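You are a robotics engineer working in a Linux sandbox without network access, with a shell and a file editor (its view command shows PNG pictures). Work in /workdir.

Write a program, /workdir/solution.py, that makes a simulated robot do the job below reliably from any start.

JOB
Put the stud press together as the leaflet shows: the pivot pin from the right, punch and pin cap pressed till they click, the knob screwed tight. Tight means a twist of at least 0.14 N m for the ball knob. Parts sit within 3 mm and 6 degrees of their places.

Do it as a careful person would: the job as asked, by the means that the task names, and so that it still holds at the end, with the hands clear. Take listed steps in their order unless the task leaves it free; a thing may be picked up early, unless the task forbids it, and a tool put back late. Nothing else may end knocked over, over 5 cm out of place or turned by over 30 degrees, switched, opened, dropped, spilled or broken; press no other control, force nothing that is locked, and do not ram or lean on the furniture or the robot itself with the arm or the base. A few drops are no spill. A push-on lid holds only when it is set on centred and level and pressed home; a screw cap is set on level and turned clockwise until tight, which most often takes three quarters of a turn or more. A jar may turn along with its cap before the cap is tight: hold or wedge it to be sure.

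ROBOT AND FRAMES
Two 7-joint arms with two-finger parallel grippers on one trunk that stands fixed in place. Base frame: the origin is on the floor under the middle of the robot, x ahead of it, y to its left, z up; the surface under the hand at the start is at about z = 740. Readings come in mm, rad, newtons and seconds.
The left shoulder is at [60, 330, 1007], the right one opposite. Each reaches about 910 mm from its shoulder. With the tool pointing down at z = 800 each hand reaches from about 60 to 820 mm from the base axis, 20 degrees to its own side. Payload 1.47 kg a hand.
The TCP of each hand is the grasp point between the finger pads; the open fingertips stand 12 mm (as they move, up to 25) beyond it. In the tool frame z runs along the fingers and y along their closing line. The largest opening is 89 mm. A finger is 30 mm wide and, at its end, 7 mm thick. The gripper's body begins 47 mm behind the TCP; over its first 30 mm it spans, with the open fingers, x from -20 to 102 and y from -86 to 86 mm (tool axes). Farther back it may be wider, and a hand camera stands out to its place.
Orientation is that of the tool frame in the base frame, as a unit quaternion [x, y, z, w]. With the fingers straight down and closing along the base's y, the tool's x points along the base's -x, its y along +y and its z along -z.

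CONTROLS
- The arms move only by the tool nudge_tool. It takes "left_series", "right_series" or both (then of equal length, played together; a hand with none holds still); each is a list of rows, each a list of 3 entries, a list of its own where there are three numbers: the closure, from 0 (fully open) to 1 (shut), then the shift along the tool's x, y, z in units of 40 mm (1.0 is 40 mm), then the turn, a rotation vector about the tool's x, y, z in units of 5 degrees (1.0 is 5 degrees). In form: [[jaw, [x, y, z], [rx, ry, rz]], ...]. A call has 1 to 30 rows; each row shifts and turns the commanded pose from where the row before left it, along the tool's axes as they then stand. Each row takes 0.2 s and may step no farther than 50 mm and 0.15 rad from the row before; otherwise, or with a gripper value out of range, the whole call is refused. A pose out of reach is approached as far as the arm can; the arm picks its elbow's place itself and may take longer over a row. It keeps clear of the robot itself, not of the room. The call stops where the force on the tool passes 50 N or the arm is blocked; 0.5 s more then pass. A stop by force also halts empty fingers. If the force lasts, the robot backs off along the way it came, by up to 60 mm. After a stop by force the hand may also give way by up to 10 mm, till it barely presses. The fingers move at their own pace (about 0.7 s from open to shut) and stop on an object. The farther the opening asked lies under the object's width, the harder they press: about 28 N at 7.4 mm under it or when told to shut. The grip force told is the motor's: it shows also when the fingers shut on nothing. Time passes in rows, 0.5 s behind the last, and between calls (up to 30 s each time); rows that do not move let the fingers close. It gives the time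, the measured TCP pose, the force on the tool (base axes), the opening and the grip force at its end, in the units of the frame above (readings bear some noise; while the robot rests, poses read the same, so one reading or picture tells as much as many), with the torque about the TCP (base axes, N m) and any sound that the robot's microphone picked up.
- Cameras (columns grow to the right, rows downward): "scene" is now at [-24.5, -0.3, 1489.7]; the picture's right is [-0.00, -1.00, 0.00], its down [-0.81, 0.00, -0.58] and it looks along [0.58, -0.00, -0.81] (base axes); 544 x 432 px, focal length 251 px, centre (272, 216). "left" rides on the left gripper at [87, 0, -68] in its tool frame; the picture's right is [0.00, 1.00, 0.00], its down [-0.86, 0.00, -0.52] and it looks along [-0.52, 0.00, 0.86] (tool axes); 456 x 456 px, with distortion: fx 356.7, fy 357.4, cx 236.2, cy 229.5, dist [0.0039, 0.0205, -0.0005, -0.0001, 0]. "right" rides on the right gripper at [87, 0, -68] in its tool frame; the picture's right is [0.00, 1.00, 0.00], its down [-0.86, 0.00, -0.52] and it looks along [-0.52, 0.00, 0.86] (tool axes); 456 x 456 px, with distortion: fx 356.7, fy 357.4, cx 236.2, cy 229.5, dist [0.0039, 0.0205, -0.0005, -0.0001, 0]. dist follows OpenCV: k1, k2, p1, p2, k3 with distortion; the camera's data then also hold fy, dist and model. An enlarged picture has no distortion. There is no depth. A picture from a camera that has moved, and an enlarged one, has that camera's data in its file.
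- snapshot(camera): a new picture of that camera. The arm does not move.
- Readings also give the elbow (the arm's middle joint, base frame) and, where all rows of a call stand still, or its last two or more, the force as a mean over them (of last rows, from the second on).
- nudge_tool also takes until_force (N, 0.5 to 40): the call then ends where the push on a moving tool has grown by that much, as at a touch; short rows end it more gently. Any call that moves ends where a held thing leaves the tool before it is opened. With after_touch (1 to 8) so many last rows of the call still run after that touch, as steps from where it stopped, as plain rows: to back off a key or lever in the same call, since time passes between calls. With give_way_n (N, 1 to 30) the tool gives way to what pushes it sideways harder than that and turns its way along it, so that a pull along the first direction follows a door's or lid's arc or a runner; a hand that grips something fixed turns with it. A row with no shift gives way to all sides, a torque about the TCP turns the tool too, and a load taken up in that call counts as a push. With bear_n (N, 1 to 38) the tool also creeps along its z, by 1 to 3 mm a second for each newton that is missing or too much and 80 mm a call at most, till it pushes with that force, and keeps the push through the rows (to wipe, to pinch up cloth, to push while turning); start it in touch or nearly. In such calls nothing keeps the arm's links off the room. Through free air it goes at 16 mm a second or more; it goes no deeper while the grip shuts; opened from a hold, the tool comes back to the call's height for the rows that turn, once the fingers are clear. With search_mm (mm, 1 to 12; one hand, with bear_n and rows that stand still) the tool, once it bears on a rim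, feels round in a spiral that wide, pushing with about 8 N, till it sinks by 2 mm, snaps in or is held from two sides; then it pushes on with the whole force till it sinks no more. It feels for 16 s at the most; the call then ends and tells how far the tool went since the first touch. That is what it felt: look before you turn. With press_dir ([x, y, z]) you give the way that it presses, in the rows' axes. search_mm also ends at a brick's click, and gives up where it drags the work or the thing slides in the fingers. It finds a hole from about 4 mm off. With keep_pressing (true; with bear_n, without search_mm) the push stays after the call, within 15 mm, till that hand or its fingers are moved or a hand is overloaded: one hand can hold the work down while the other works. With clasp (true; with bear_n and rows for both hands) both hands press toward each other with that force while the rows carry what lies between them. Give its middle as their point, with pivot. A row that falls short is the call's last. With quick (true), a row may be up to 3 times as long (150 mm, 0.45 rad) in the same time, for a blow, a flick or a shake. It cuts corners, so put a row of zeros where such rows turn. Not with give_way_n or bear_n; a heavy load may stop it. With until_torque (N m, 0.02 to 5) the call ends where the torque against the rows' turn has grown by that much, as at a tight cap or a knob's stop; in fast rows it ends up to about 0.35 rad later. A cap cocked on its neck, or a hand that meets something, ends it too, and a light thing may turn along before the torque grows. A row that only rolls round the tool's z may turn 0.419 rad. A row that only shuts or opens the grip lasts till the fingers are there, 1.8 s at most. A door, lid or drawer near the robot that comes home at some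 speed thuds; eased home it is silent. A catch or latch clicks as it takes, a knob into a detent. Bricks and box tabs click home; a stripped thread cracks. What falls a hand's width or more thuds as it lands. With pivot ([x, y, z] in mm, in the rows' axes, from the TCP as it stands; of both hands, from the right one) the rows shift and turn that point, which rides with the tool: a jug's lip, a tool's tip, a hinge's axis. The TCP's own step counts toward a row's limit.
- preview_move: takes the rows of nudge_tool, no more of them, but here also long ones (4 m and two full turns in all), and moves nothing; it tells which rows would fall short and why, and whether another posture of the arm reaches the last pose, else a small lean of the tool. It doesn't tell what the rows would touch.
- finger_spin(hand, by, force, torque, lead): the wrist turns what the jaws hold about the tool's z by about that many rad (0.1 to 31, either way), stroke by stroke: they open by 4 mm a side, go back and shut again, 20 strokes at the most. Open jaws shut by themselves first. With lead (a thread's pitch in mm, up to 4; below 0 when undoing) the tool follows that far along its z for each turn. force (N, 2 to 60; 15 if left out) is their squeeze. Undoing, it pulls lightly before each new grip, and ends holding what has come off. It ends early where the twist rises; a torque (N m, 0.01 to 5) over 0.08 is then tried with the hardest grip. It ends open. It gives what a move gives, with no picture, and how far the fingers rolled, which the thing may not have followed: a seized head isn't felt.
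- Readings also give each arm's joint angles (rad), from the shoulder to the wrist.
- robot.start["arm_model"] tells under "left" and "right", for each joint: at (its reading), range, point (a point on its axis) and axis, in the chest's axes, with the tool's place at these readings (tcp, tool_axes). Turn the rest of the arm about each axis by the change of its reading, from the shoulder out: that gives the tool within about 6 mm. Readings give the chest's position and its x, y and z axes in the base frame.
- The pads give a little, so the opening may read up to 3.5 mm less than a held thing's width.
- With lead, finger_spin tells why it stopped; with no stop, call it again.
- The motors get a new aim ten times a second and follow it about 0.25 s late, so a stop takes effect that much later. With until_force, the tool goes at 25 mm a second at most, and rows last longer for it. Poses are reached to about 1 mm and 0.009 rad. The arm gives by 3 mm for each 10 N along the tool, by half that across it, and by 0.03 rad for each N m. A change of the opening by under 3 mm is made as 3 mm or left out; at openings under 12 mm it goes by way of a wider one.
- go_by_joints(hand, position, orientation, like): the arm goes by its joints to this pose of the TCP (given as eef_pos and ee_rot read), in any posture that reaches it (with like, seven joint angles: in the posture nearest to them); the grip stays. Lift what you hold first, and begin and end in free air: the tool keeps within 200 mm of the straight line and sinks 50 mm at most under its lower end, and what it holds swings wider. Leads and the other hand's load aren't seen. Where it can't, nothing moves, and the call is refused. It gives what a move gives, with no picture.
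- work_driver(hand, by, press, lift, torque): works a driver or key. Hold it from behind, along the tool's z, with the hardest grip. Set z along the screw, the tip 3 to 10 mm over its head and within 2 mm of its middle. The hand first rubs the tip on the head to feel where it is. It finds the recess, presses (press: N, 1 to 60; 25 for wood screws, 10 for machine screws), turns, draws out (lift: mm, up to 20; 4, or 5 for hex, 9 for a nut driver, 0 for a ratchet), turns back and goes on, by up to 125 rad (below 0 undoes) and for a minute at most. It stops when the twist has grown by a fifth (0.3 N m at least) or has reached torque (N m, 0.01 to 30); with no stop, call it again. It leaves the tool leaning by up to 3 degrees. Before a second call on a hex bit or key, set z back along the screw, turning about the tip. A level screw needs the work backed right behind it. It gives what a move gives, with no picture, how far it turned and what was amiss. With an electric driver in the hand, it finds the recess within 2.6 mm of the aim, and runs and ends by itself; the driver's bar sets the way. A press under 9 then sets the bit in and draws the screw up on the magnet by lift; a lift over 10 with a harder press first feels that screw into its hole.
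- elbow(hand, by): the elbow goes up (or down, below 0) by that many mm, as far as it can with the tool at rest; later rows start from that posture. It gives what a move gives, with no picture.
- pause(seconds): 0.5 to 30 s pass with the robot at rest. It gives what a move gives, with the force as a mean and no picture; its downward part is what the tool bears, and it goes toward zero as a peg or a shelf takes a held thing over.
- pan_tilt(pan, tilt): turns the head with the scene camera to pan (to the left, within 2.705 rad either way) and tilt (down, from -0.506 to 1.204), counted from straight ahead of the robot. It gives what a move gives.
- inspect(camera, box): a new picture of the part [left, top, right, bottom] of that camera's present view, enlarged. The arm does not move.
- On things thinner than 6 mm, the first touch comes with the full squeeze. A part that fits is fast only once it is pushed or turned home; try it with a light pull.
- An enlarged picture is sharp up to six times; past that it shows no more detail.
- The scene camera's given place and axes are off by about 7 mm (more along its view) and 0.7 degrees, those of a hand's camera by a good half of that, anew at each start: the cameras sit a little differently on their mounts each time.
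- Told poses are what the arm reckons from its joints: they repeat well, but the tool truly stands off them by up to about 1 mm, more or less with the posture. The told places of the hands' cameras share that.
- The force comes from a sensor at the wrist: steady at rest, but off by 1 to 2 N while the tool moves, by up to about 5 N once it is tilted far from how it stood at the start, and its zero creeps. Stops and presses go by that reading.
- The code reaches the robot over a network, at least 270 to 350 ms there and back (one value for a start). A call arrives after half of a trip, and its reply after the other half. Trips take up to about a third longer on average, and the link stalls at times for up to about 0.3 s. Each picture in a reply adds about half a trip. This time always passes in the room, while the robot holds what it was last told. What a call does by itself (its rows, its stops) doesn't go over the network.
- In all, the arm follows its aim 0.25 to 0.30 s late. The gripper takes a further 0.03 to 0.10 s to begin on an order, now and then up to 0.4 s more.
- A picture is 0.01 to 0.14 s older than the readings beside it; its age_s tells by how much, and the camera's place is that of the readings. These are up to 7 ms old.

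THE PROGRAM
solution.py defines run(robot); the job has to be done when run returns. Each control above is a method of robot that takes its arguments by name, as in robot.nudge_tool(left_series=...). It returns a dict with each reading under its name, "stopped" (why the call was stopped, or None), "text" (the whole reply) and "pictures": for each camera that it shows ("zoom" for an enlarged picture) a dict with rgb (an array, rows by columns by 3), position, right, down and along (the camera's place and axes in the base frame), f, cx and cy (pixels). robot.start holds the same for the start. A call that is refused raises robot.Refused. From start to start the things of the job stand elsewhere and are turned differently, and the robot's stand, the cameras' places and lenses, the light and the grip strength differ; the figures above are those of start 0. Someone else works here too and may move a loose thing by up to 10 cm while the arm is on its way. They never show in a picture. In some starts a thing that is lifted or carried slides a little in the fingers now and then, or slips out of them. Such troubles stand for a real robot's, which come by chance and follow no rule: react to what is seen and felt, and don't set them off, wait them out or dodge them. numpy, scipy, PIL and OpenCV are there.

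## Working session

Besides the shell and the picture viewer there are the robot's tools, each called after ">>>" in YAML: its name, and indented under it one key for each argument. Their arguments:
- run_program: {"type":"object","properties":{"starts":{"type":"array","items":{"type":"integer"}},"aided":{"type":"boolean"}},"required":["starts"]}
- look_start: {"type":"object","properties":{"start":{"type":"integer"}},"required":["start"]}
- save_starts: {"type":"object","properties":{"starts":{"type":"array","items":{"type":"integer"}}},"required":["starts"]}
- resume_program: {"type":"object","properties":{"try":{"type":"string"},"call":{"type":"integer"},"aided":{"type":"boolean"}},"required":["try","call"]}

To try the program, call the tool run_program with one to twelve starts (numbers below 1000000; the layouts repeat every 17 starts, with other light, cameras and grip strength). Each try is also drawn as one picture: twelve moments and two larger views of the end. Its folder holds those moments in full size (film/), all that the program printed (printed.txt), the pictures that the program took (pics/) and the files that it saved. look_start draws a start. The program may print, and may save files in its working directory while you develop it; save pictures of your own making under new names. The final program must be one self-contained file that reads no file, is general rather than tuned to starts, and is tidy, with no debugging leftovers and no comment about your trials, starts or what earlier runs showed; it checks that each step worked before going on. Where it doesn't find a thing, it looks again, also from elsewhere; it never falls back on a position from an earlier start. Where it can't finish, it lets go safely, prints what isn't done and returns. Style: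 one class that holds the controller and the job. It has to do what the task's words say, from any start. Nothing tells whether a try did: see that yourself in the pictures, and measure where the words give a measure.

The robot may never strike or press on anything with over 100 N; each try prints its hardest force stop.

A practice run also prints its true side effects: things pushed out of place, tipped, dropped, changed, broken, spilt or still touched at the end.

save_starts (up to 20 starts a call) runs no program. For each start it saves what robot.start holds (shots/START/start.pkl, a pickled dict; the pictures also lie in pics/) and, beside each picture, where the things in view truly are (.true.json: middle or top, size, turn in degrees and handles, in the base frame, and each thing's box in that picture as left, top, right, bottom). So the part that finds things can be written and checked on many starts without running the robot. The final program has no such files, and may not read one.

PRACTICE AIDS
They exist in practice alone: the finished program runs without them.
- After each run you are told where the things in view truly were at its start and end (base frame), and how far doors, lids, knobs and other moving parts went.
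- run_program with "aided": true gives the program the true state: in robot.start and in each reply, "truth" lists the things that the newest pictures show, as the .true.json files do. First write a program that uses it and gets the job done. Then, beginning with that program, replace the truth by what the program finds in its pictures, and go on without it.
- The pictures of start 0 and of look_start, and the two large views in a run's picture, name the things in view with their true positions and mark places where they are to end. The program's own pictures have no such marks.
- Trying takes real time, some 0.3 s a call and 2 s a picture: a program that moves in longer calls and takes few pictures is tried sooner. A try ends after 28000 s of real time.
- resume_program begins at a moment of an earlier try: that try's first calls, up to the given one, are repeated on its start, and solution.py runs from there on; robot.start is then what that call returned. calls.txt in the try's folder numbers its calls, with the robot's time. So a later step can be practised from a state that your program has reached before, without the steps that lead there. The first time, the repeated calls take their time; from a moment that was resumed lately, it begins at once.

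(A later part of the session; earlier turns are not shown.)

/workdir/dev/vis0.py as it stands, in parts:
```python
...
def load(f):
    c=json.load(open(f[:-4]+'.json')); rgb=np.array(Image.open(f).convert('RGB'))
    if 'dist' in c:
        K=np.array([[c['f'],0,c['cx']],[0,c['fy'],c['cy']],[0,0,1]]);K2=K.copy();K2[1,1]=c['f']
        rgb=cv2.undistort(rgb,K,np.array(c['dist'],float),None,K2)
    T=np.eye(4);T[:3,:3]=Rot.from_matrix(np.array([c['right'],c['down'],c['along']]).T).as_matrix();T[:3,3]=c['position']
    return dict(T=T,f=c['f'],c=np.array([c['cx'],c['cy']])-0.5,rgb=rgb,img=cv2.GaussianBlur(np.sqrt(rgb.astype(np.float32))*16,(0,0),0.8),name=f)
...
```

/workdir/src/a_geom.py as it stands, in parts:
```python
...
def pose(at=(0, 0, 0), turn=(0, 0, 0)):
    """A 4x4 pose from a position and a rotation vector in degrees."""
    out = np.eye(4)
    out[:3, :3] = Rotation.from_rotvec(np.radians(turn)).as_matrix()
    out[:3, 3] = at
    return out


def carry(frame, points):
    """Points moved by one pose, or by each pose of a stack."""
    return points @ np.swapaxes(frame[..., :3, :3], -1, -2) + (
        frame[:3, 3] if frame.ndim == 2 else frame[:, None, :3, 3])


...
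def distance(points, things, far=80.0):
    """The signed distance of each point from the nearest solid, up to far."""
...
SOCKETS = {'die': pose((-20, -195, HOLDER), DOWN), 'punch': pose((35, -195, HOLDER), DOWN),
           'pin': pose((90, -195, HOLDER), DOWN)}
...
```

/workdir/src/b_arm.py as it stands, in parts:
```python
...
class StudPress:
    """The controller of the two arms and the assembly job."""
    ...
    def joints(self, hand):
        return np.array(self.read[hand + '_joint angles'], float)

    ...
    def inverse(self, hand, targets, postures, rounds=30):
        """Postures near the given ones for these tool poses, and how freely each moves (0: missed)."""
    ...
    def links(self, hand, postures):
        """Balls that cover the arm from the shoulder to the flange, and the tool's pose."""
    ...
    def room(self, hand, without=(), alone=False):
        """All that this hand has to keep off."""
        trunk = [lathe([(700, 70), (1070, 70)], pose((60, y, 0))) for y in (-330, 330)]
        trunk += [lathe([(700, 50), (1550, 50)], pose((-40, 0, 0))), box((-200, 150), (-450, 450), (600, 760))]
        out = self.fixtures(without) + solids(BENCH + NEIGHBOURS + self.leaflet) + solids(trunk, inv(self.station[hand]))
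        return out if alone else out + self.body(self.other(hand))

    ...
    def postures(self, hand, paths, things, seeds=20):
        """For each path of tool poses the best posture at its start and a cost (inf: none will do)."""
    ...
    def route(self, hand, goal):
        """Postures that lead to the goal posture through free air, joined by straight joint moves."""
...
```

```bash
cd /workdir && cat src/a_geom.py
```

```text
"""Assembles the stud press from its leaflet with two arms.

Lengths are in mm.  Everything is planned in the station frame: its origin lies on the board's
top under the ram's axis, x points from the lever's knob to the fork, y to the left, z up.
A part's own z axis is the way in which it is pushed home.
"""
import itertools

import cv2
import numpy as np
from numpy.linalg import inv, norm
from scipy.spatial.transform import Rotation


# ---------------------------------------------------------------- geometry

def pose(at=(0, 0, 0), turn=(0, 0, 0)):
    """A 4x4 pose from a position and a rotation vector in degrees."""
    out = np.eye(4)
    out[:3, :3] = Rotation.from_rotvec(np.radians(turn)).as_matrix()
    out[:3, 3] = at
    return out


def carry(frame, points):
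    """Points moved by one pose, or by each pose of a stack."""
    return points @ np.swapaxes(frame[..., :3, :3], -1, -2) + (
        frame[:3, 3] if frame.ndim == 2 else frame[:, None, :3, 3])


def unit(vector):
    return np.asarray(vector, float) / np.maximum(norm(vector, axis=-1, keepdims=True), 1e-9)


def angle(a, b):
    """The angle between two directions, in degrees."""
    return np.degrees(np.arccos(np.clip(unit(a) @ unit(b), -1, 1)))


def box(x, y, z, frame=np.eye(4)):
    ends = np.array([x, y, z], float)
    return 'box', frame @ pose(ends.mean(1)), abs(ends[:, 1] - ends[:, 0]) / 2


def lathe(profile, frame=np.eye(4)):
    """A body of revolution about z; its profile lists (z, radius) with z rising on the outside."""
    return 'lathe', frame, np.array(profile, float)


def solids(shapes, frame=np.eye(4)):
    """Shapes as boxes and cylinders: (kind, pose, half sizes)."""
    out = []
    for kind, at, data in shapes:
        if kind == 'box':
            out.append((kind, frame @ at, data))
            continue
        for (z0, r0), (z1, r1) in zip(data, data[1:]):
            if z1 > z0 and min(r0, r1) > 0:
                middle = frame @ at
                middle[:3, 3] += middle[:3, 2] * (z0 + z1) / 2
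                out.append(('cylinder', middle, np.array([min(r0, r1)] * 2 + [(z1 - z0) / 2])))
    return out


def distance(points, things, far=80.0):
    """The signed distance of each point from the nearest solid, up to far."""
    flat = points.reshape(-1, 3).astype(np.float32)
    out = np.full(len(flat), far, np.float32)
    low, high = flat.min(0) - far, flat.max(0) + far
    for kind, at, half in things:
        reach = abs(at[:3, :3]) @ half
        if (at[:3, 3] + reach < low).any() or (at[:3, 3] - reach > high).any():
            continue
        at = at.astype(np.float32)
        x, y, z = abs(at[:3, :3].T @ flat.T - (at[:3, 3] @ at[:3, :3])[:, None])
        if kind == 'ball':
            np.minimum(out, np.sqrt(x * x + y * y + z * z) - float(half[0]), out=out)
            continue
        if kind == 'cylinder':
            x = np.sqrt(x * x + y * y)
            y = np.full_like(x, -far)
        x, y, z = x - float(half[0]), y - float(half[1]), z - float(half[2])
        outside = np.sqrt(np.maximum(x, 0) ** 2 + np.maximum(y, 0) ** 2 + np.maximum(z, 0) ** 2)
        np.minimum(out, outside + np.minimum(np.maximum(np.maximum(x, y), z), 0), out=out)
    return out.reshape(points.shape[:-1])


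def skin(things, step):
    """Points on the surfaces of solids, about step apart."""
    out = []
    for kind, at, half in things:
        axes = [np.linspace(-h, h, int(2 * h / step) + 2) for h in half]
        if kind == 'box':
            grid = np.stack(np.meshgrid(*axes), -1).reshape(-1, 3)
            grid = grid[np.isclose(abs(grid), half).any(1)]
        else:
            round_ = np.linspace(0, 2 * np.pi, max(8, int(6.3 * half[0] / step)), endpoint=False)
            grid = np.array([[half[0] * np.cos(a), half[0] * np.sin(a), z] for a in round_ for z in axes[2]])
        out.append(carry(at, grid))
    return np.vstack(out)


def hidden(points, eye, things):
    """Which points a solid hides from the eye."""
    out = np.zeros(len(points), bool)
    for kind, at, half in things:
        start = (points - at[:3, 3]) @ at[:3, :3]
        ray = (eye - at[:3, 3]) @ at[:3, :3] - start + 1e-7
        size = half - np.minimum(0.3, half / 2)
        near, far = np.sort([(-size - start) / ray, (size - start) / ray], axis=0)
        if kind != 'box':
            n = 2 if kind == 'cylinder' else 3
            a, b = (ray[:, :n] ** 2).sum(1), (start[:, :n] * ray[:, :n]).sum(1)
            root = np.sqrt(np.maximum(b * b - a * ((start[:, :n] ** 2).sum(1) - size[0] ** 2), 0))
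            near[:, :n], far[:, :n] = ((-b - root) / a)[:, None], ((-b + root) / a)[:, None]
        out |= np.maximum(near.max(1), 0) < np.minimum(far.min(1), 1)
    return out


def outline(shapes, eye, step):
    """Points and tangents of the edges and silhouettes that the shapes show to the eye."""
    points, tangents = [np.zeros((0, 3))], [np.zeros((0, 3))]

    def line(at, a, b):
        count = int(norm(b - a) / step + 0.7)
        share = (np.arange(count)[:, None] + 0.5) / max(count, 1)
        points.append(carry(at, a + share * (b - a)))
        tangents.append(np.tile(at[:3, :3] @ unit(b - a), (count, 1)))

    for kind, at, data in shapes:
        local = (eye - at[:3, 3]) @ at[:3, :3]
        if kind == 'box':
            for axis, one, two in itertools.product(range(3), (-1, 1), (-1, 1)):
                sign = np.roll([0, one, two], axis)
                if (sign * local > data).any():
                    along = np.eye(3)[axis] * data
                    line(at, sign * data - along, sign * data + along)
            continue
        slopes = unit(np.diff(data, axis=0))
        for i, (z, r) in enumerate(data):
            faces = slopes[max(i - 1, 0):i + 1]
            turn = np.linspace(0, 2 * np.pi, int(6.3 * r / step), endpoint=False)
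            out = np.c_[np.cos(turn), np.sin(turn), 0 * turn]
            rim = out * r + [0, 0, z]
            front = [((out * dz - [0, 0, dr]) * (local - rim)).sum(1) > 0 for dz, dr in faces]
            smooth = len(faces) == 2 and faces[0] @ faces[1] > 0.9
            seen = front[0] ^ front[-1] if smooth else front[0] | front[-1]
            points.append(carry(at, rim[seen]))
            tangents.append(np.c_[-out[:, 1], out[:, 0], 0 * turn][seen] @ at[:3, :3].T)
        for (z0, r0), (z1, r1) in zip(data, data[1:]):
            if z1 - z0 > 2:
                cosine = (r0 + (r1 - r0) / (z1 - z0) * (local[2] - z0)) / max(norm(local[:2]), 1e-6)
                for side in (-1, 1) if abs(cosine) < 1 else ():
                    turn = np.arctan2(local[1], local[0]) + side * np.arccos(cosine)
                    out = np.array([np.cos(turn), np.sin(turn), 0])
                    line(at, out * r0 + [0, 0, z0], out * r1 + [0, 0, z1])
    points, tangents = np.vstack(points), np.vstack(tangents)
    seen = ~hidden(points, eye, solids(shapes))
    return points[seen], tangents[seen]


def fingertip(width):
    """How far the fingertips stand beyond the TCP at this opening."""
    return np.sqrt(55 ** 2 - (width / 2 - 9) ** 2) - 30.3


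def gripper(width):
    """The two pads, and the rest of the hand, in the tool frame."""
    tip, half = fingertip(width), width / 2
    pads, rest = [], [
        box((-21, 25), (-52, 52), (-85, -46)), box((-38, 38), (-52, 52), (-165, -85)),
        box((-54, -28), (-21, 21), (-118, -80)), box((70, 109), (-13, 13), (-100, -60)),
        box((38, 88), (-6, 6), (-128, -85))]
    knuckle = 51 + 0.39 * width
    for s in (-1, 1):
        pads.append(box((-15.5, 15.5), (s * half, s * (half + 6.5)), (tip - 39, tip)))
        rest += [box((-8, 8), (s * (half + 6.5), s * (half + 13)), (tip - 39, tip - 7)),
                 box((-14, 14), (s * half, s * (half + 19)), (-48, tip - 39)),
                 box((-7, 7), (s * (half + 19), s * knuckle), (-50 - 0.35 * width, tip - 54))]
    return pads, rest


def grasp(tilt, x, z, along=0.0):
    """A part's pose in the tool frame: the point along its axis lies at x, z between the pads."""
    return pose((x, 0, z), (0, tilt, 0)) @ pose((0, 0, -along))


# ---------------------------------------------------------------- the press and its parts

UP, DOWN = np.array([0.0, 0.0, 1.0]), (180, 0, 0)
TABLE, PLINTH, HOLDER = -9.0, 22.0, 42.0
PIVOT, LEVER_ARM, CHEEK = np.array([38.0, 0.0, 204.6]), 165.0, 14.5
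CAMERA = pose((87, 0, -68), (0, -31.16, 0)) @ pose(turn=(0, 0, 90))

FRAME = [
    lathe([(36, 18), (52.3, 18), (52.3, 7.1)]),
    lathe([(121.4, 0), (121.4, 18), (158.4, 18), (158.4, 11.2)]),
    box((22.2, 56), (6.6, CHEEK), (156, 217)), box((22.2, 56), (-CHEEK, -6.6), (156, 217)),
    lathe([(CHEEK, 4.3), (CHEEK, 0)], pose(PIVOT, (90, 0, 0))),
    lathe([(CHEEK, 4.3), (CHEEK, 0)], pose(PIVOT, (-90, 0, 0)))]
BOARD = [box((-45, 115), (-211, -179), (0, HOLDER)), box((-135, 145), (-245, 245), (TABLE, 0))]
CASTING = [
    box((-105, 125), (-55, 55), (0, PLINTH)), box((-28, 110), (-37, 37), (PLINTH, 36)),
    box((14, 62), (-14, 14), (123, 156)), box((55, 88), (-14, 14), (100, 146)),
    box((62, 103), (-14, 14), (36, 112)), box((52, 62), (-14, 14), (36, 46)),
    box((29.7, 56), (-6.6, 6.6), (156, 194.2)), box((48.7, 56), (-6.6, 6.6), (194.2, 210))]
RING = [lathe([(0, 18), (4, 18)], pose((70, 115, 0)))]
BENCH = [box((-260, 700), (-1500, 1500), (-100, TABLE))]
NEIGHBOURS = [
    box((-185, 285), (-522, -268), (TABLE, 32)), box((-170, 270), (-505, -290), (TABLE, 62)),
    box((-90, 125), (282, 478), (TABLE, 36)), box((20, 200), (-800, -560), (TABLE, 90)),
    box((230, 700), (-1200, -520), (TABLE, 280))]

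SHAPES = {
    'die': [lathe([(-12.3, 0), (-12.3, 11), (-11.3, 12), (0, 12), (0, 5), (11, 5), (12, 4), (12, 0)])],
    'spring': [lathe([(-26, 11), (-26, 13), (0, 13), (0, 11)])],
    'ram': [lathe([(-10, 0), (-10, 13), (-9, 14), (0, 14), (0, 9.5), (84.5, 9.5), (86, 8), (86, 4.4)])],
    'punch': [lathe([(-14, 0), (-10.8, 8.8), (0, 8.8), (0, 3.5), (10, 3.5), (11, 2.5), (11, 0)])],
    'lever': [box((-6, LEVER_ARM - 10), (-6, 6), (-10, 10)),
              lathe([(-22, 0), (-22, 3), (-21, 4), (-10, 4), (-10, 11), (-9, 12), (10, 12), (10, 0)],
                    pose((LEVER_ARM, 0, 0)))],
    'pin': [lathe([(-13.3, 0), (-13.3, 9), (-12.3, 10), (0, 10), (0, 4), (30, 4), (30, 3), (40, 3), (40, 0)])],
    'cap': [lathe([(-15, 0), (-15, 7), (-13, 9), (0, 9), (0, 3.5)])],
    'knob': [lathe([(-22 - 17 * np.cos(a), 17 * np.sin(a)) for a in np.radians(range(0, 141, 20))]
                   + [(0, 11), (0, 4)])]}
SOCKETS = {'die': pose((-20, -195, HOLDER), DOWN), 'punch': pose((35, -195, HOLDER), DOWN),
           'pin': pose((90, -195, HOLDER), DOWN)}
GOALS = {
    'die': pose((0, 0, 52.3), DOWN), 'spring': pose((0, 0, 158.4), DOWN), 'ram': pose((0, 0, 184.4), DOWN),
    'punch': pose((0, 0, 98.4)), 'lever': pose(PIVOT, (0, 180, 0)),
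    'pin': pose(PIVOT - [0, CHEEK, 0], (-90, 0, 0)), 'cap': pose(PIVOT + [0, CHEEK, 0], (90, 0, 0)),
    'knob': pose(PIVOT + [-LEVER_ARM, 0, 10], DOWN)}
```

```bash
cd /workdir && cat src/b_arm.py && cat dev/devbase.py dev/build.sh dev/e1.py
```

```text
class Setback(Exception):
    """A step didn't work out."""


class StudPress:
    """The controller of the two arms and the assembly job."""

    def __init__(self, robot):
        self.robot = robot
        self.read = dict(robot.start)
        self.hands = ('left', 'right')
        self.rng = np.random.default_rng(1)
        self.jaw = dict.fromkeys(self.hands, 0.0)
        self.station = {}   # the station's pose as each arm or camera reckons it
        self.mount = {camera: np.eye(4) for camera in self.hands + ('scene',)}
        self.parts = {}     # the poses of the parts that no hand holds
        self.held = {}      # hand: (part, its pose in the tool frame)
        self.leaflet = []
        self.done = []

    # ------------------------------------------------------------ readings

    def call(self, control, **arguments):
        reply = getattr(self.robot, control)(**arguments)
        self.read.update(reply)
        return reply

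    def other(self, hand):
        return 'left' if hand == 'right' else 'right'

    def joints(self, hand):
        return np.array(self.read[hand + '_joint angles'], float)

    def width(self, hand):
        return float(self.read[hand + '_grip_width'])

    def force(self, hand):
        return np.array(self.read[hand + '_ft_force']) @ self.station[hand][:3, :3]

    def tool(self, hand):
        told = np.eye(4)
        told[:3, :3] = Rotation.from_quat(self.read[hand + '_ee_rot']).as_matrix()
        told[:3, 3] = self.read[hand + '_eef_pos']
        return inv(self.station[hand]) @ told

    # ------------------------------------------------------------ kinematics

    def forward(self, hand, postures):
        """The tool's pose, and a point and the axis of each joint, for each posture."""
        model = self.robot.start['arm_model'][hand]
        chest = np.eye(4)
        chest[:3, :3], chest[:3, 3] = np.transpose(self.robot.start['chest axes']), self.robot.start['chest position']
        link = np.tile(inv(self.station[hand]) @ chest, (len(postures), 1, 1))
        points, axes = [], []
        for turn, point, axis in zip((postures - model['at']).T, np.array(model['point']), unit(model['axis'])):
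            points.append(link[:, :3, :3] @ point + link[:, :3, 3])
            axes.append(link[:, :3, :3] @ axis)
            cross, turn = np.cross(np.eye(3), axis), turn[:, None, None]
            joint = np.tile(np.eye(4), (len(postures), 1, 1))
            joint[:, :3, :3] += np.sin(turn) * cross + (1 - np.cos(turn)) * (cross @ cross)
            joint[:, :3, 3] = point - joint[:, :3, :3] @ point
            link = link @ joint
        tool = np.eye(4)
        tool[:3, :3], tool[:3, 3] = np.transpose(model['tool_axes']), model['tcp']
        return link @ tool, np.stack(points, 1), np.stack(axes, 1)

    def limits(self, hand):
        """Joint ranges that leave room for short straight moves and keep the arm off itself."""
        low, high = np.transpose(self.robot.start['arm_model'][hand]['range'])
        return low + [0.3, 0.3, 0.3, 0.4, 0.3, 0.35, 0.3], high - [0.3, 0.3, 0.3, 0.3, 0.3, 0.55, 0.3]

    def inverse(self, hand, targets, postures, rounds=30):
        """Postures near the given ones for these tool poses, and how freely each moves (0: missed)."""
        low, high = self.limits(hand)
        for _ in range(rounds):
            tools, points, axes = self.forward(hand, postures)
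            turn = Rotation.from_matrix(targets[..., :3, :3] @ tools[:, :3, :3].transpose(0, 2, 1)).as_rotvec()
            error = np.c_[(targets[..., :3, 3] - tools[:, :3, 3]) / 300, turn]
            jacobian = np.concatenate([np.cross(axes, tools[:, None, :3, 3] - points) / 300, axes], 2)
            square = jacobian.transpose(0, 2, 1) @ jacobian
            step = (jacobian @ np.linalg.solve(square + 1e-3 * np.eye(6), error[..., None]))[..., 0]
            step *= np.minimum(1, 0.6 / np.maximum(abs(step).max(1, keepdims=True), 1e-9))
            postures = np.clip(postures + step, low, high)
        return postures, np.sqrt(abs(np.linalg.eigvalsh(square)[:, 0])) * (norm(error, axis=1) < 4e-3)

    # ------------------------------------------------------------ clearances

    def links(self, hand, postures):
        """Balls that cover the arm from the shoulder to the flange, and the tool's pose."""
        tools, points, axes = self.forward(hand, postures)
        shoulder, upper, elbow, wrist, flange = (points[:, i] for i in (1, 2, 3, 5, 6))
        forearm = axes[:, 4] * ((wrist - elbow) * axes[:, 4]).sum(1, keepdims=True)
        back = tools[:, :3, 2]
        balls = [shoulder + (upper - shoulder) * s for s in (0.4, 0.7, 1)] + [elbow]
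        balls += [wrist - forearm * s for s in (0.9, 0.75, 0.6, 0.45, 0.3, 0.15, 0)]
        balls += [wrist + axes[:, 5] * 30, wrist - axes[:, 5] * 30, flange - back * 90, flange - back * 45]
        return np.stack(balls, 1), np.array([70.0] * 4 + [55] * 7 + [50, 50, 52, 46]), tools

    def body(self, hand):
        """An arm with its hand and its load, as solids."""
        balls, radii, _ = self.links(hand, self.joints(hand)[None])
        out = [('ball', pose(at), np.full(3, radius)) for at, radius in zip(balls[0], radii)]
        out += solids(sum(gripper(self.width(hand)), []), self.tool(hand))
        if hand in self.held:
            name, grip = self.held[hand]
            out += solids(SHAPES[name], self.tool(hand) @ grip)
        return out

    def fixtures(self, without=()):
        """The press, the board and the parts on them, as solids."""
        out = solids(FRAME + BOARD + CASTING + RING)
        for name, at in self.parts.items():
            if name not in without:
                out += solids(SHAPES[name], at)
        return out

    def room(self, hand, without=(), alone=False):
        """All that this hand has to keep off."""
        trunk = [lathe([(700, 70), (1070, 70)], pose((60, y, 0))) for y in (-330, 330)]
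        trunk += [lathe([(700, 50), (1550, 50)], pose((-40, 0, 0))), box((-200, 150), (-450, 450), (600, 760))]
        out = self.fixtures(without) + solids(BENCH + NEIGHBOURS + self.leaflet) + solids(trunk, inv(self.station[hand]))
        return out if alone else out + self.body(self.other(hand))

    def hand_gap(self, tools, width, things, step=9):
        """The hand's clearance at each tool pose; all but the pads count as 3 mm bigger."""
        pads, rest = gripper(width)
        pads, rest = skin(solids(pads), step * 0.7), np.vstack([skin(solids(rest[:5]), step * 2.2),
                                                               skin(solids(rest[5:]), step * 1.3)])
        return np.minimum(distance(carry(tools, pads), things, 40).min(1),
                          distance(carry(tools, rest), things, 43).min(1) - 3)

    def arm_gap(self, hand, postures, things):
        balls, radii, _ = self.links(hand, postures)
        return (distance(balls, things, 130) - radii).min(1)

    def travel_gap(self, hand, postures, things):
        """The least clearance of the arm, the hand and its load in each posture."""
        tools = self.forward(hand, postures)[0]
        gap = np.minimum(self.arm_gap(hand, postures, things), self.hand_gap(tools, self.width(hand), things, 15))
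        if hand in self.held:
            name, grip = self.held[hand]
            gap = np.minimum(gap, distance(carry(tools, skin(solids(SHAPES[name], grip), 10)), things, 40).min(1))
        return gap

    # ------------------------------------------------------------ planning

    def postures(self, hand, paths, things, seeds=20):
        """For each path of tool poses the best posture at its start and a cost (inf: none will do)."""
        paths = np.array(paths)
        now = self.joints(hand)
        low, high = self.limits(hand)
        starts = np.array([0.6, -0.1, -0.3, 1.9, 0, 1.2, 0]) + self.rng.uniform(-1, 1, (seeds, 7)) * [
            1.4, 0.8, 1.3, 0.4, 2.4, 0.8, 2.6]
        starts[0] = now
        which = np.repeat(np.arange(len(paths)), seeds)
        found, cost, first = np.tile(starts, (len(paths), 1)), np.zeros(len(which)), None
        for k in range(paths.shape[1]):
            before = found
            found, ease = self.inverse(hand, paths[which, k], before, 10 if k else 30)
            gap = self.arm_gap(hand, found, things)
            spare = np.minimum(found - low, high - found)
            cost += (np.maximum(0.35 - spare, 0).sum(1) * 3 + np.maximum(0.22 - ease, 0) * 12
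                     + np.maximum(40 - gap, 0) / 30) / paths.shape[1]
            if k == 0:
                first = found
                cost += norm(found - now, axis=1) * 0.12 + np.maximum(abs(found[:, 2]) - 1.4, 0)
            good = (ease > 0.07) & (gap > 8) & ((abs(found - before).max(1) < 0.8) | (k == 0))
            found, cost, first, which = found[good], cost[good], first[good], which[good]
            if not len(which):
                break
        best = [(np.inf, None)] * len(paths)
        for i in np.argsort(-cost):
            best[which[i]] = cost[i], first[i]
        return best

    def route(self, hand, goal):
        """Postures that lead to the goal posture through free air, joined by straight joint moves."""
        things, start = self.room(hand), self.joints(hand)
        ends = np.array([start, goal])
        end_gaps, end_tools = self.travel_gap(hand, ends, things), self.forward(hand, ends)[0]

        def free(a, b):
            way = np.linspace(a, b, int(norm(b - a) / 0.06) + 3)
            off = norm(way[:, None] - ends, axis=2)
            need = np.minimum(25, (end_gaps - 1.5 + 25 * off).min(1))
            return all((self.travel_gap(hand, way[k::3], things) > need[k::3]).all() for k in (1, 2, 0))

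        if free(start, goal):
            return [goal]
        trees = [[[start]], [[goal]]]
        for tree, tool in zip(trees, end_tools):
            for shift in (UP * 70, UP * 160, UP * 260, -tool[:3, 2] * 90, UP * 120 - tool[:3, 2] * 120):
                raised = self.inverse(hand, pose(shift) @ tool, tree[0][0][None], 12)[0][0]
                if free(tree[0][0], raised):
                    tree.append([tree[0][0], raised])
        for a, b in sorted(itertools.product(*trees), key=lambda ab: sum(
                norm(np.diff(ab[0] + ab[1][::-1], axis=0), axis=1))):
            if free(a[-1], b[-1]):
                return a[1:] + b[::-1]
        vias = start + (goal - start) * self.rng.uniform(0, 1, (240, 1)) + self.rng.normal(0, 0.55, (240, 7))
        vias = np.clip(vias, *self.limits(hand))
        vias = vias[self.travel_gap(hand, vias, things) > 35]
        for via in sorted(vias, key=lambda q: norm(q - ends, axis=1).sum())[:70]:
            links = []
            for tree in trees:
                links.append(next((branch for branch in tree[::-1] if free(branch[-1], via)), None))
                if links[-1] is None:
                    break
            else:
                return links[0][1:] + [via] + links[1][::-1]
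        raise Setback(f'no free way for the {hand} arm')

    # ------------------------------------------------------------ moving

    def swing(self, hand, posture, target=None, splits=3):
        """One straight joint move; a long or refused one is halved."""
        start = self.joints(hand)
        if abs(posture - start).max() < 1.5:
            told = self.station[hand] @ (self.forward(hand, posture[None])[0][0] if target is None else target)
            try:
                reply = self.call('go_by_joints', hand=hand, position=told[:3, 3].tolist(), like=posture.tolist(),
                                  orientation=Rotation.from_matrix(told[:3, :3]).as_quat().tolist())
            except self.robot.Refused:
                splits -= 1
                if splits <= 0:
                    raise Setback(f'the {hand} arm refuses its way')
            else:
                if reply['stopped']:
                    raise Setback(f"the {hand} arm was stopped: {reply['stopped']}")
                return
        self.swing(hand, (start + posture) / 2, None, splits)
        self.swing(hand, posture, target, splits)

    def travel(self, hand, target, posture=None):
        """Takes the tool through free air to a pose."""
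        if posture is None:
            posture = self.postures(hand, [[target]], self.room(hand), 60)[0][1]
            if posture is None:
                raise Setback(f'a pose is out of reach of the {hand} arm')
        way = self.route(hand, posture)
        for via in way[:-1]:
            self.swing(hand, via)
        self.swing(hand, posture, target)

    def rows(self, hand, target, step):
        """The rows of a straight move of the tool to a pose."""
        move = inv(self.tool(hand)) @ target
        turn = Rotation.from_matrix(move[:3, :3]).as_rotvec(degrees=True)
        count = min(30, int(max(norm(move[:3, 3]) / step, norm(turn) / 5)) + 1)
        return [[self.jaw[hand], (move[:3, 3] @ pose(turn=turn * i / count)[:3, :3] / count / 40).tolist(),
                 (turn / count / 5).tolist()] for i in range(count)]

    def slide(self, hand, target, step=20, **options):
        """Moves the tool straight to a pose."""
        return self.call('nudge_tool', **{hand + '_series': self.rows(hand, target, step)}, **options)

    def stay(self, hand, count=1, **options):
        """Rows that don't move."""
        return self.call('nudge_tool', **{hand + '_series': [[self.jaw[hand], [0, 0, 0], [0, 0, 0]]] * count},
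                         **options)

    def open_to(self, hand, width):
        self.jaw[hand] = float(np.clip(1 - width / 89, 0, 1))
        return self.stay(hand)

    def park(self, hand):
        """Takes a hand out of the other one's way."""
        side = 1 if hand == 'left' else -1
        target = inv(self.station[hand]) @ pose((340, side * 420, 1120), (0, 180, 0))
        if norm(self.tool(hand)[:3, 3] - target[:3, 3]) > 20:
            self.travel(hand, target)


import time as _time, pickle as _pickle
from PIL import Image as _Image
NAMES={'cup die':'die','return spring':'spring','press ram':'ram','stud punch':'punch','press lever':'lever','pivot pin':'pin','pin cap':'cap','ball knob':'knob'}
_log=open('log.txt','a')
def log(*a):
    print(*[np.round(x,2).tolist() if isinstance(x,(np.ndarray,float,np.floating)) else x for x in a],file=_log,flush=True)
class Dev(StudPress):
    def call(self,control,**k):
        self.n=getattr(self,'n',0)+1
        try: r=super().call(control,**k)
        except self.robot.Refused as e:
            log(f'#{self.n}',control,'REFUSED',e); raise
        h=k.get('hand') or ('left' if 'left_series' in k else 'right' if 'right_series' in k else None)
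        if h and h in self.station:
            known=('time','left_','right_','chest','head pan','left joints','right joints')
            extra=[l for l in r['text'].split('\n') if not l.startswith(known)]
            log(f'#{self.n} t{r["time"]:.0f}',control[:5],h[0],self.tool(h)[:3,3].round(1),'w',self.width(h),'F',self.force(h).round(1),{a:np.round(b,2).tolist() for a,b in k.items() if a not in('hand','position','orientation','like','left_series','right_series')} or '',
                ('dq',round(float(abs(self.joints(h)-k['like']).max()),2),self.joints(h).round(1).tolist()) if 'like' in k else '',' | '.join(extra))
        else: log(f'#{self.n}',control,k.get('camera',''))
        for t in r.get('truth',[]):
            self.truth=getattr(self,'truth',{}); self.truth[t['name']]=t
        return r
    def true_station(self):
        self.truth={t['name']:t for t in self.robot.start['truth']}
        c=self.truth['press frame']['centre']; return pose((c[0]-10,c[1],749))
    def true_pos(self,name):
        t=[t for n,t in self.truth.items() if NAMES.get(n)==name][0]
        return np.array(t['centre'])-self.S0[:3,3],t['yaw'],t['tilt']
#!/bin/bash
# dev build: sources + dev helpers + given experiment
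cd /workdir; cat src/[a-y]_*.py dev/devbase.py "$@" > solution.py; python3 -m py_compile solution.py
def run(robot):
    s=Dev(robot); S=s.S0=s.true_station()
    s.station={'left':S,'right':S@pose((1.2,1.3,-1.3))}
    s.parts=dict(SOCKETS)
    s.parts['ram']=pose(s.true_pos('ram')[0]*[1,1,0]+[0,0,10])
    s.park('left')
    h='right'
    T=pose((-70,-40,60),(0,180,0)); s.travel(h,T)
    for i in range(3): s.stay(h)
    for i in range(6):
        s.call('nudge_tool',right_series=[[0,[0.5/40,0,0],[0,0,0]]])
    for d in (-3,5,-20,20):
        s.call('nudge_tool',right_series=[[0,[0,d/40,0],[0,0,0]]]); s.call('pause',seconds=0.5); log(s.tool(h)[:3,3])
    s.open_to(h,0)
    s.slide(h,pose((-70,-30,52),(0,180,0)))
    s.slide(h,pose((-70,-30,40),(0,180,0)),step=1,until_force=5)
    s.stay(h,3)
    s.call('nudge_tool',right_series=[[1,[0,0,2/40],[0,0,0]]]); s.stay(h,3)
    s.call('nudge_tool',right_series=[[1,[0,0,2/40],[0,0,0]]]); s.stay(h,3)
    s.call('nudge_tool',right_series=[[1,[0,0,-10/40],[0,0,0]]]); s.stay(h,3)
    s.slide(h,pose((-70,-30,40),(0,180,0)),step=4,until_force=3); s.stay(h,3)
    s.call('nudge_tool',right_series=[[1,[0,0,-10/40],[0,0,0]]]); s.stay(h,3)
    r=s.stay(h,10,bear_n=20); log(r.keys()); s.stay(h,3)
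    s.call('nudge_tool',right_series=[[1,[0,0,-10/40],[0,0,0]]]); s.stay(h,3)
    s.slide(h,pose((-70,-30,100),(0,180,0)))
    r=s.call('inspect',camera='right',box=[0,0,456,456]); z=r['pictures']['zoom']; log({k:v for k,v in z.items() if k!='rgb'},z['rgb'].shape,list(r.keys()))
    C=inv(s.station[h]@s.tool(h))@np.vstack([np.c_[z['right'],z['down'],z['along'],z['position']],[0,0,0,1]]); log(np.round(C,4).tolist(),np.round(CAMERA,4).tolist())
    for b in ([100,100,140,140],[100,100,300,150],[400,400,500,500],[-30,0,100,130]):
        try:
            r=s.call('inspect',camera='right',box=b); z=r['pictures']['zoom']; log(b,z['f'],z['cx'],z['cy'],z['rgb'].shape)
        except robot.Refused: pass
    r=s.call('inspect',camera='scene',box=[200,150,400,300]); z=r['pictures']['zoom']; log(z['f'],z['cx'],z['cy'],z['rgb'].shape)
```

```bash
cd /workdir && cat > dev/fake.py <<'EOF'
import pickle, json, sys, glob, os
import numpy as np
src=''.join(open(f).read() for f in sorted(glob.glob('/workdir/src/[a-y]_*.py')))
exec(compile(src,'src','exec'))
class Fake:
    class Refused(Exception): pass
    def __init__(s,n):
        s.start=pickle.load(open(f'/workdir/shots/{n}/start.pkl','rb'))
def truth(n):
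    out={}
    for f in glob.glob(f'/workdir/shots/{n}/pics/*.true.json'):
        d=json.load(open(f))
        for t in (d if isinstance(d,list) else d.get('things',d.get('truth'))): out[t['name']]=t
    return out
def make(n):
    s=StudPress(Fake(n)); t=truth(n); c=t['press frame']['centre']; S=pose((c[0]-10,c[1],749))
    s.station={'left':S,'right':S,'scene':S}; s.parts=dict(SOCKETS); s.S0=S; s.T=t
    return s
EOF
cat > /tmp/t1.py <<'EOF'
exec(open('/workdir/dev/fake.py').read())
s=make(10); np.set_printoptions(precision=2,suppress=True,linewidth=160)
for h in s.hands:
    print(h,s.joints(h),np.array(s.robot.start['arm_model'][h]['range']).T)
    b,r,t=s.links(h,s.joints(h)[None])
    print(distance(b,s.room(h),130)[0]-r)
    print(carry(s.S0,b[0]).round(0).tolist())
    side=1 if h=='left' else -1
    T=inv(s.S0)@pose((340,side*420,1120),(0,180,0))
    q,e=s.inverse(h,T,s.joints(h)[None]); print(q,e)
EOF
python3 /tmp/t1.py
```

```text
left [ 1.07 -0.45 -0.4   2.11 -0.17  1.44 -2.42] [[-3.05 -2.02 -3.05 -0.05 -3.05 -1.66 -3.05]
 [ 3.05  2.06  3.05  3.16  3.05  3.11  3.05]]
[-27.2   53.49  60.    60.    75.    75.    75.    75.    75.    75.    75.    80.    80.    78.    84.  ]
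[[36.0, 374.0, 1113.0], [18.0, 407.0, 1192.0], [-0.0, 441.0, 1271.0], [39.0, 412.0, 1292.0], [80.0, 393.0, 1364.0], [118.0, 359.0, 1357.0], [156.0, 325.0, 1351.0], [194.0, 291.0, 1344.0], [232.0, 258.0, 1337.0], [270.0, 224.0, 1331.0], [308.0, 190.0, 1324.0], [328.0, 212.0, 1324.0], [289.0, 167.0, 1324.0], [365.0, 139.0, 1318.0], [366.0, 139.0, 1273.0]]
[[ 0.98 -0.96 -0.67  2.09 -0.56  1.85 -2.75]] [0.48]
right [ 1.14 -0.5  -0.44  2.   -0.21  1.6  -2.4 ] [[-3.05 -2.02 -3.05 -0.05 -3.05 -1.66 -3.05]
 [ 3.05  2.06  3.05  3.16  3.05  3.11  3.05]]
[-30.22  50.31  60.    60.    75.    75.    75.    75.    75.    75.    75.    80.    80.    78.    84.  ]
[[37.0, -381.0, 1110.0], [19.0, -420.0, 1187.0], [2.0, -458.0, 1264.0], [39.0, -430.0, 1287.0], [74.0, -420.0, 1364.0], [112.0, -385.0, 1365.0], [150.0, -351.0, 1367.0], [187.0, -316.0, 1369.0], [225.0, -281.0, 1370.0], [263.0, -247.0, 1372.0], [301.0, -212.0, 1373.0], [281.0, -190.0, 1373.0], [321.0, -234.0, 1373.0], [357.0, -161.0, 1366.0], [357.0, -161.0, 1321.0]]
[[ 0.98 -0.96 -0.67  2.09 -0.56  1.85 -2.75]] [0.48]
```

```bash
cd /workdir && sed -i 's/for s in (0.4, 0.7, 1)\]/for s in (0.55, 0.8, 1)]/; s/lathe(\[(700, 70), (1070, 70)\]/lathe([(700, 70), (1010, 70)]/' src/b_arm.py && cat > /tmp/t1.py <<'EOF'
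exec(open('/workdir/dev/fake.py').read())
import time
s=make(10); np.set_printoptions(precision=2,suppress=True,linewidth=160)
for h in s.hands:
    side=1 if h=='left' else -1
    T=inv(s.S0)@pose((340,side*420,1120),(0,180,0))
    t=time.time(); c,q=s.postures(h,[[T]],s.room(h),60)[0]; print(c,q,time.time()-t)
    t=time.time(); print(s.route(h,q),time.time()-t)
EOF
python3 /tmp/t1.py && dev/build.sh dev/e1.py
```

```text
0.771342298268834 [ 1.52 -1.33 -0.63  2.02 -0.8   2.22 -2.35] 0.027760982513427734
[array([ 1.52, -1.33, -0.63,  2.02, -0.8 ,  2.22, -2.35])] 0.013262033462524414
0.6674875406395289 [ 1.47 -1.3  -0.65  2.03 -0.79  2.18 -2.39] 0.024281024932861328
[array([ 1.47, -1.3 , -0.65,  2.03, -0.79,  2.18, -2.39])] 0.013713359832763672
```

>>> run_program:
  starts: [10]
  aided: true

```text
start 10: the program ran to its end; ended at 64 s after 48 calls; force stops 0; side effects: none; picture: runs/011_start10/film.png
truly, at the start (base frame, mm): cup die middle [450.0, -185.0, 791.0], turned -90.0 degrees; return spring middle [502.0, 187.0, 762.0], turned 178.0 degrees; press ram middle [385.0, 115.0, 797.0], turned 103.0 degrees; press lever middle [476.0, -105.0, 765.0], turned -90.0 degrees; pivot pin middle [560.0, -185.0, 777.0], turned 90.0 degrees; stud punch middle [505.0, -185.0, 792.0], turned -90.0 degrees; pin cap middle [458.0, 190.0, 756.0], turned -12.0 degrees; ball knob middle [468.0, 122.0, 768.0], turned 131.0 degrees; press frame middle [480.0, 10.0, 857.0], turned -90.0 degrees; press board middle [475.0, 10.0, 765.0], turned -90.0 degrees; folded teal t-shirt middle [485.0, 386.0, 770.0], turned -89.0 degrees; yellow t-shirt middle [410.0, -377.0, 766.0], its own corners (two of the hem, then the upper outer ends) [[466.0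, -332.0, 760.0], [463.0, -364.0, 745.0], [407.0, -349.0, 745.0], [464.0, -481.0, 745.0]], the middle of its top edge [376.0, -393.0, 748.0], 23% lying open; folded teal t-shirt middle [491.0, 391.0, 750.0], turned -91.0 degrees
truly, at the end (base frame, mm): cup die middle [450.0, -185.0, 791.0], turned -90.0 degrees; return spring middle [502.0, 187.0, 762.0], turned 178.0 degrees; press ram middle [385.0, 115.0, 797.0], turned 103.0 degrees; press lever middle [477.0, -105.0, 765.0], turned -90.0 degrees; pivot pin middle [560.0, -185.0, 777.0], turned 90.0 degrees; stud punch middle [505.0, -185.0, 792.0], turned -90.0 degrees; pin cap middle [458.0, 190.0, 756.0], turned -12.0 degrees; ball knob middle [468.0, 122.0, 768.0], turned 131.0 degrees; press frame middle [480.0, 10.0, 857.0], turned -90.0 degrees; press board middle [475.0, 10.0, 765.0], turned -90.0 degrees; yellow t-shirt middle [410.0, -377.0, 766.0], its own corners (two of the hem, then the upper outer ends) [[466.0, -332.0, 760.0], [463.0, -364.0, 745.0], [407.0, -349.0, 745.0], [464.0, -481.0, 745.0]], the middle of its top edge [376.0, -393.0, 748.0], 23% lying open; folded teal t-shirt middle [485.0, 386.0, 770.0], turned -89.0 degrees; shirt tray middle [520.0, -385.0, 760.0], turned -90.0 degrees; folded teal t-shirt middle [491.0, 391.0, 750.0], turned -91.0 degrees; red t-shirt middle [635.0, -378.0, 767.0], its own corners (two of the hem, then the upper outer ends) [[724.0, -358.0, 746.0], [654.0, -299.0, 759.0], [580.0, -290.0, 755.0], [670.0, -479.0, 745.0]], the middle of its top edge [528.0, -345.0, 758.0], 24% lying open
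```

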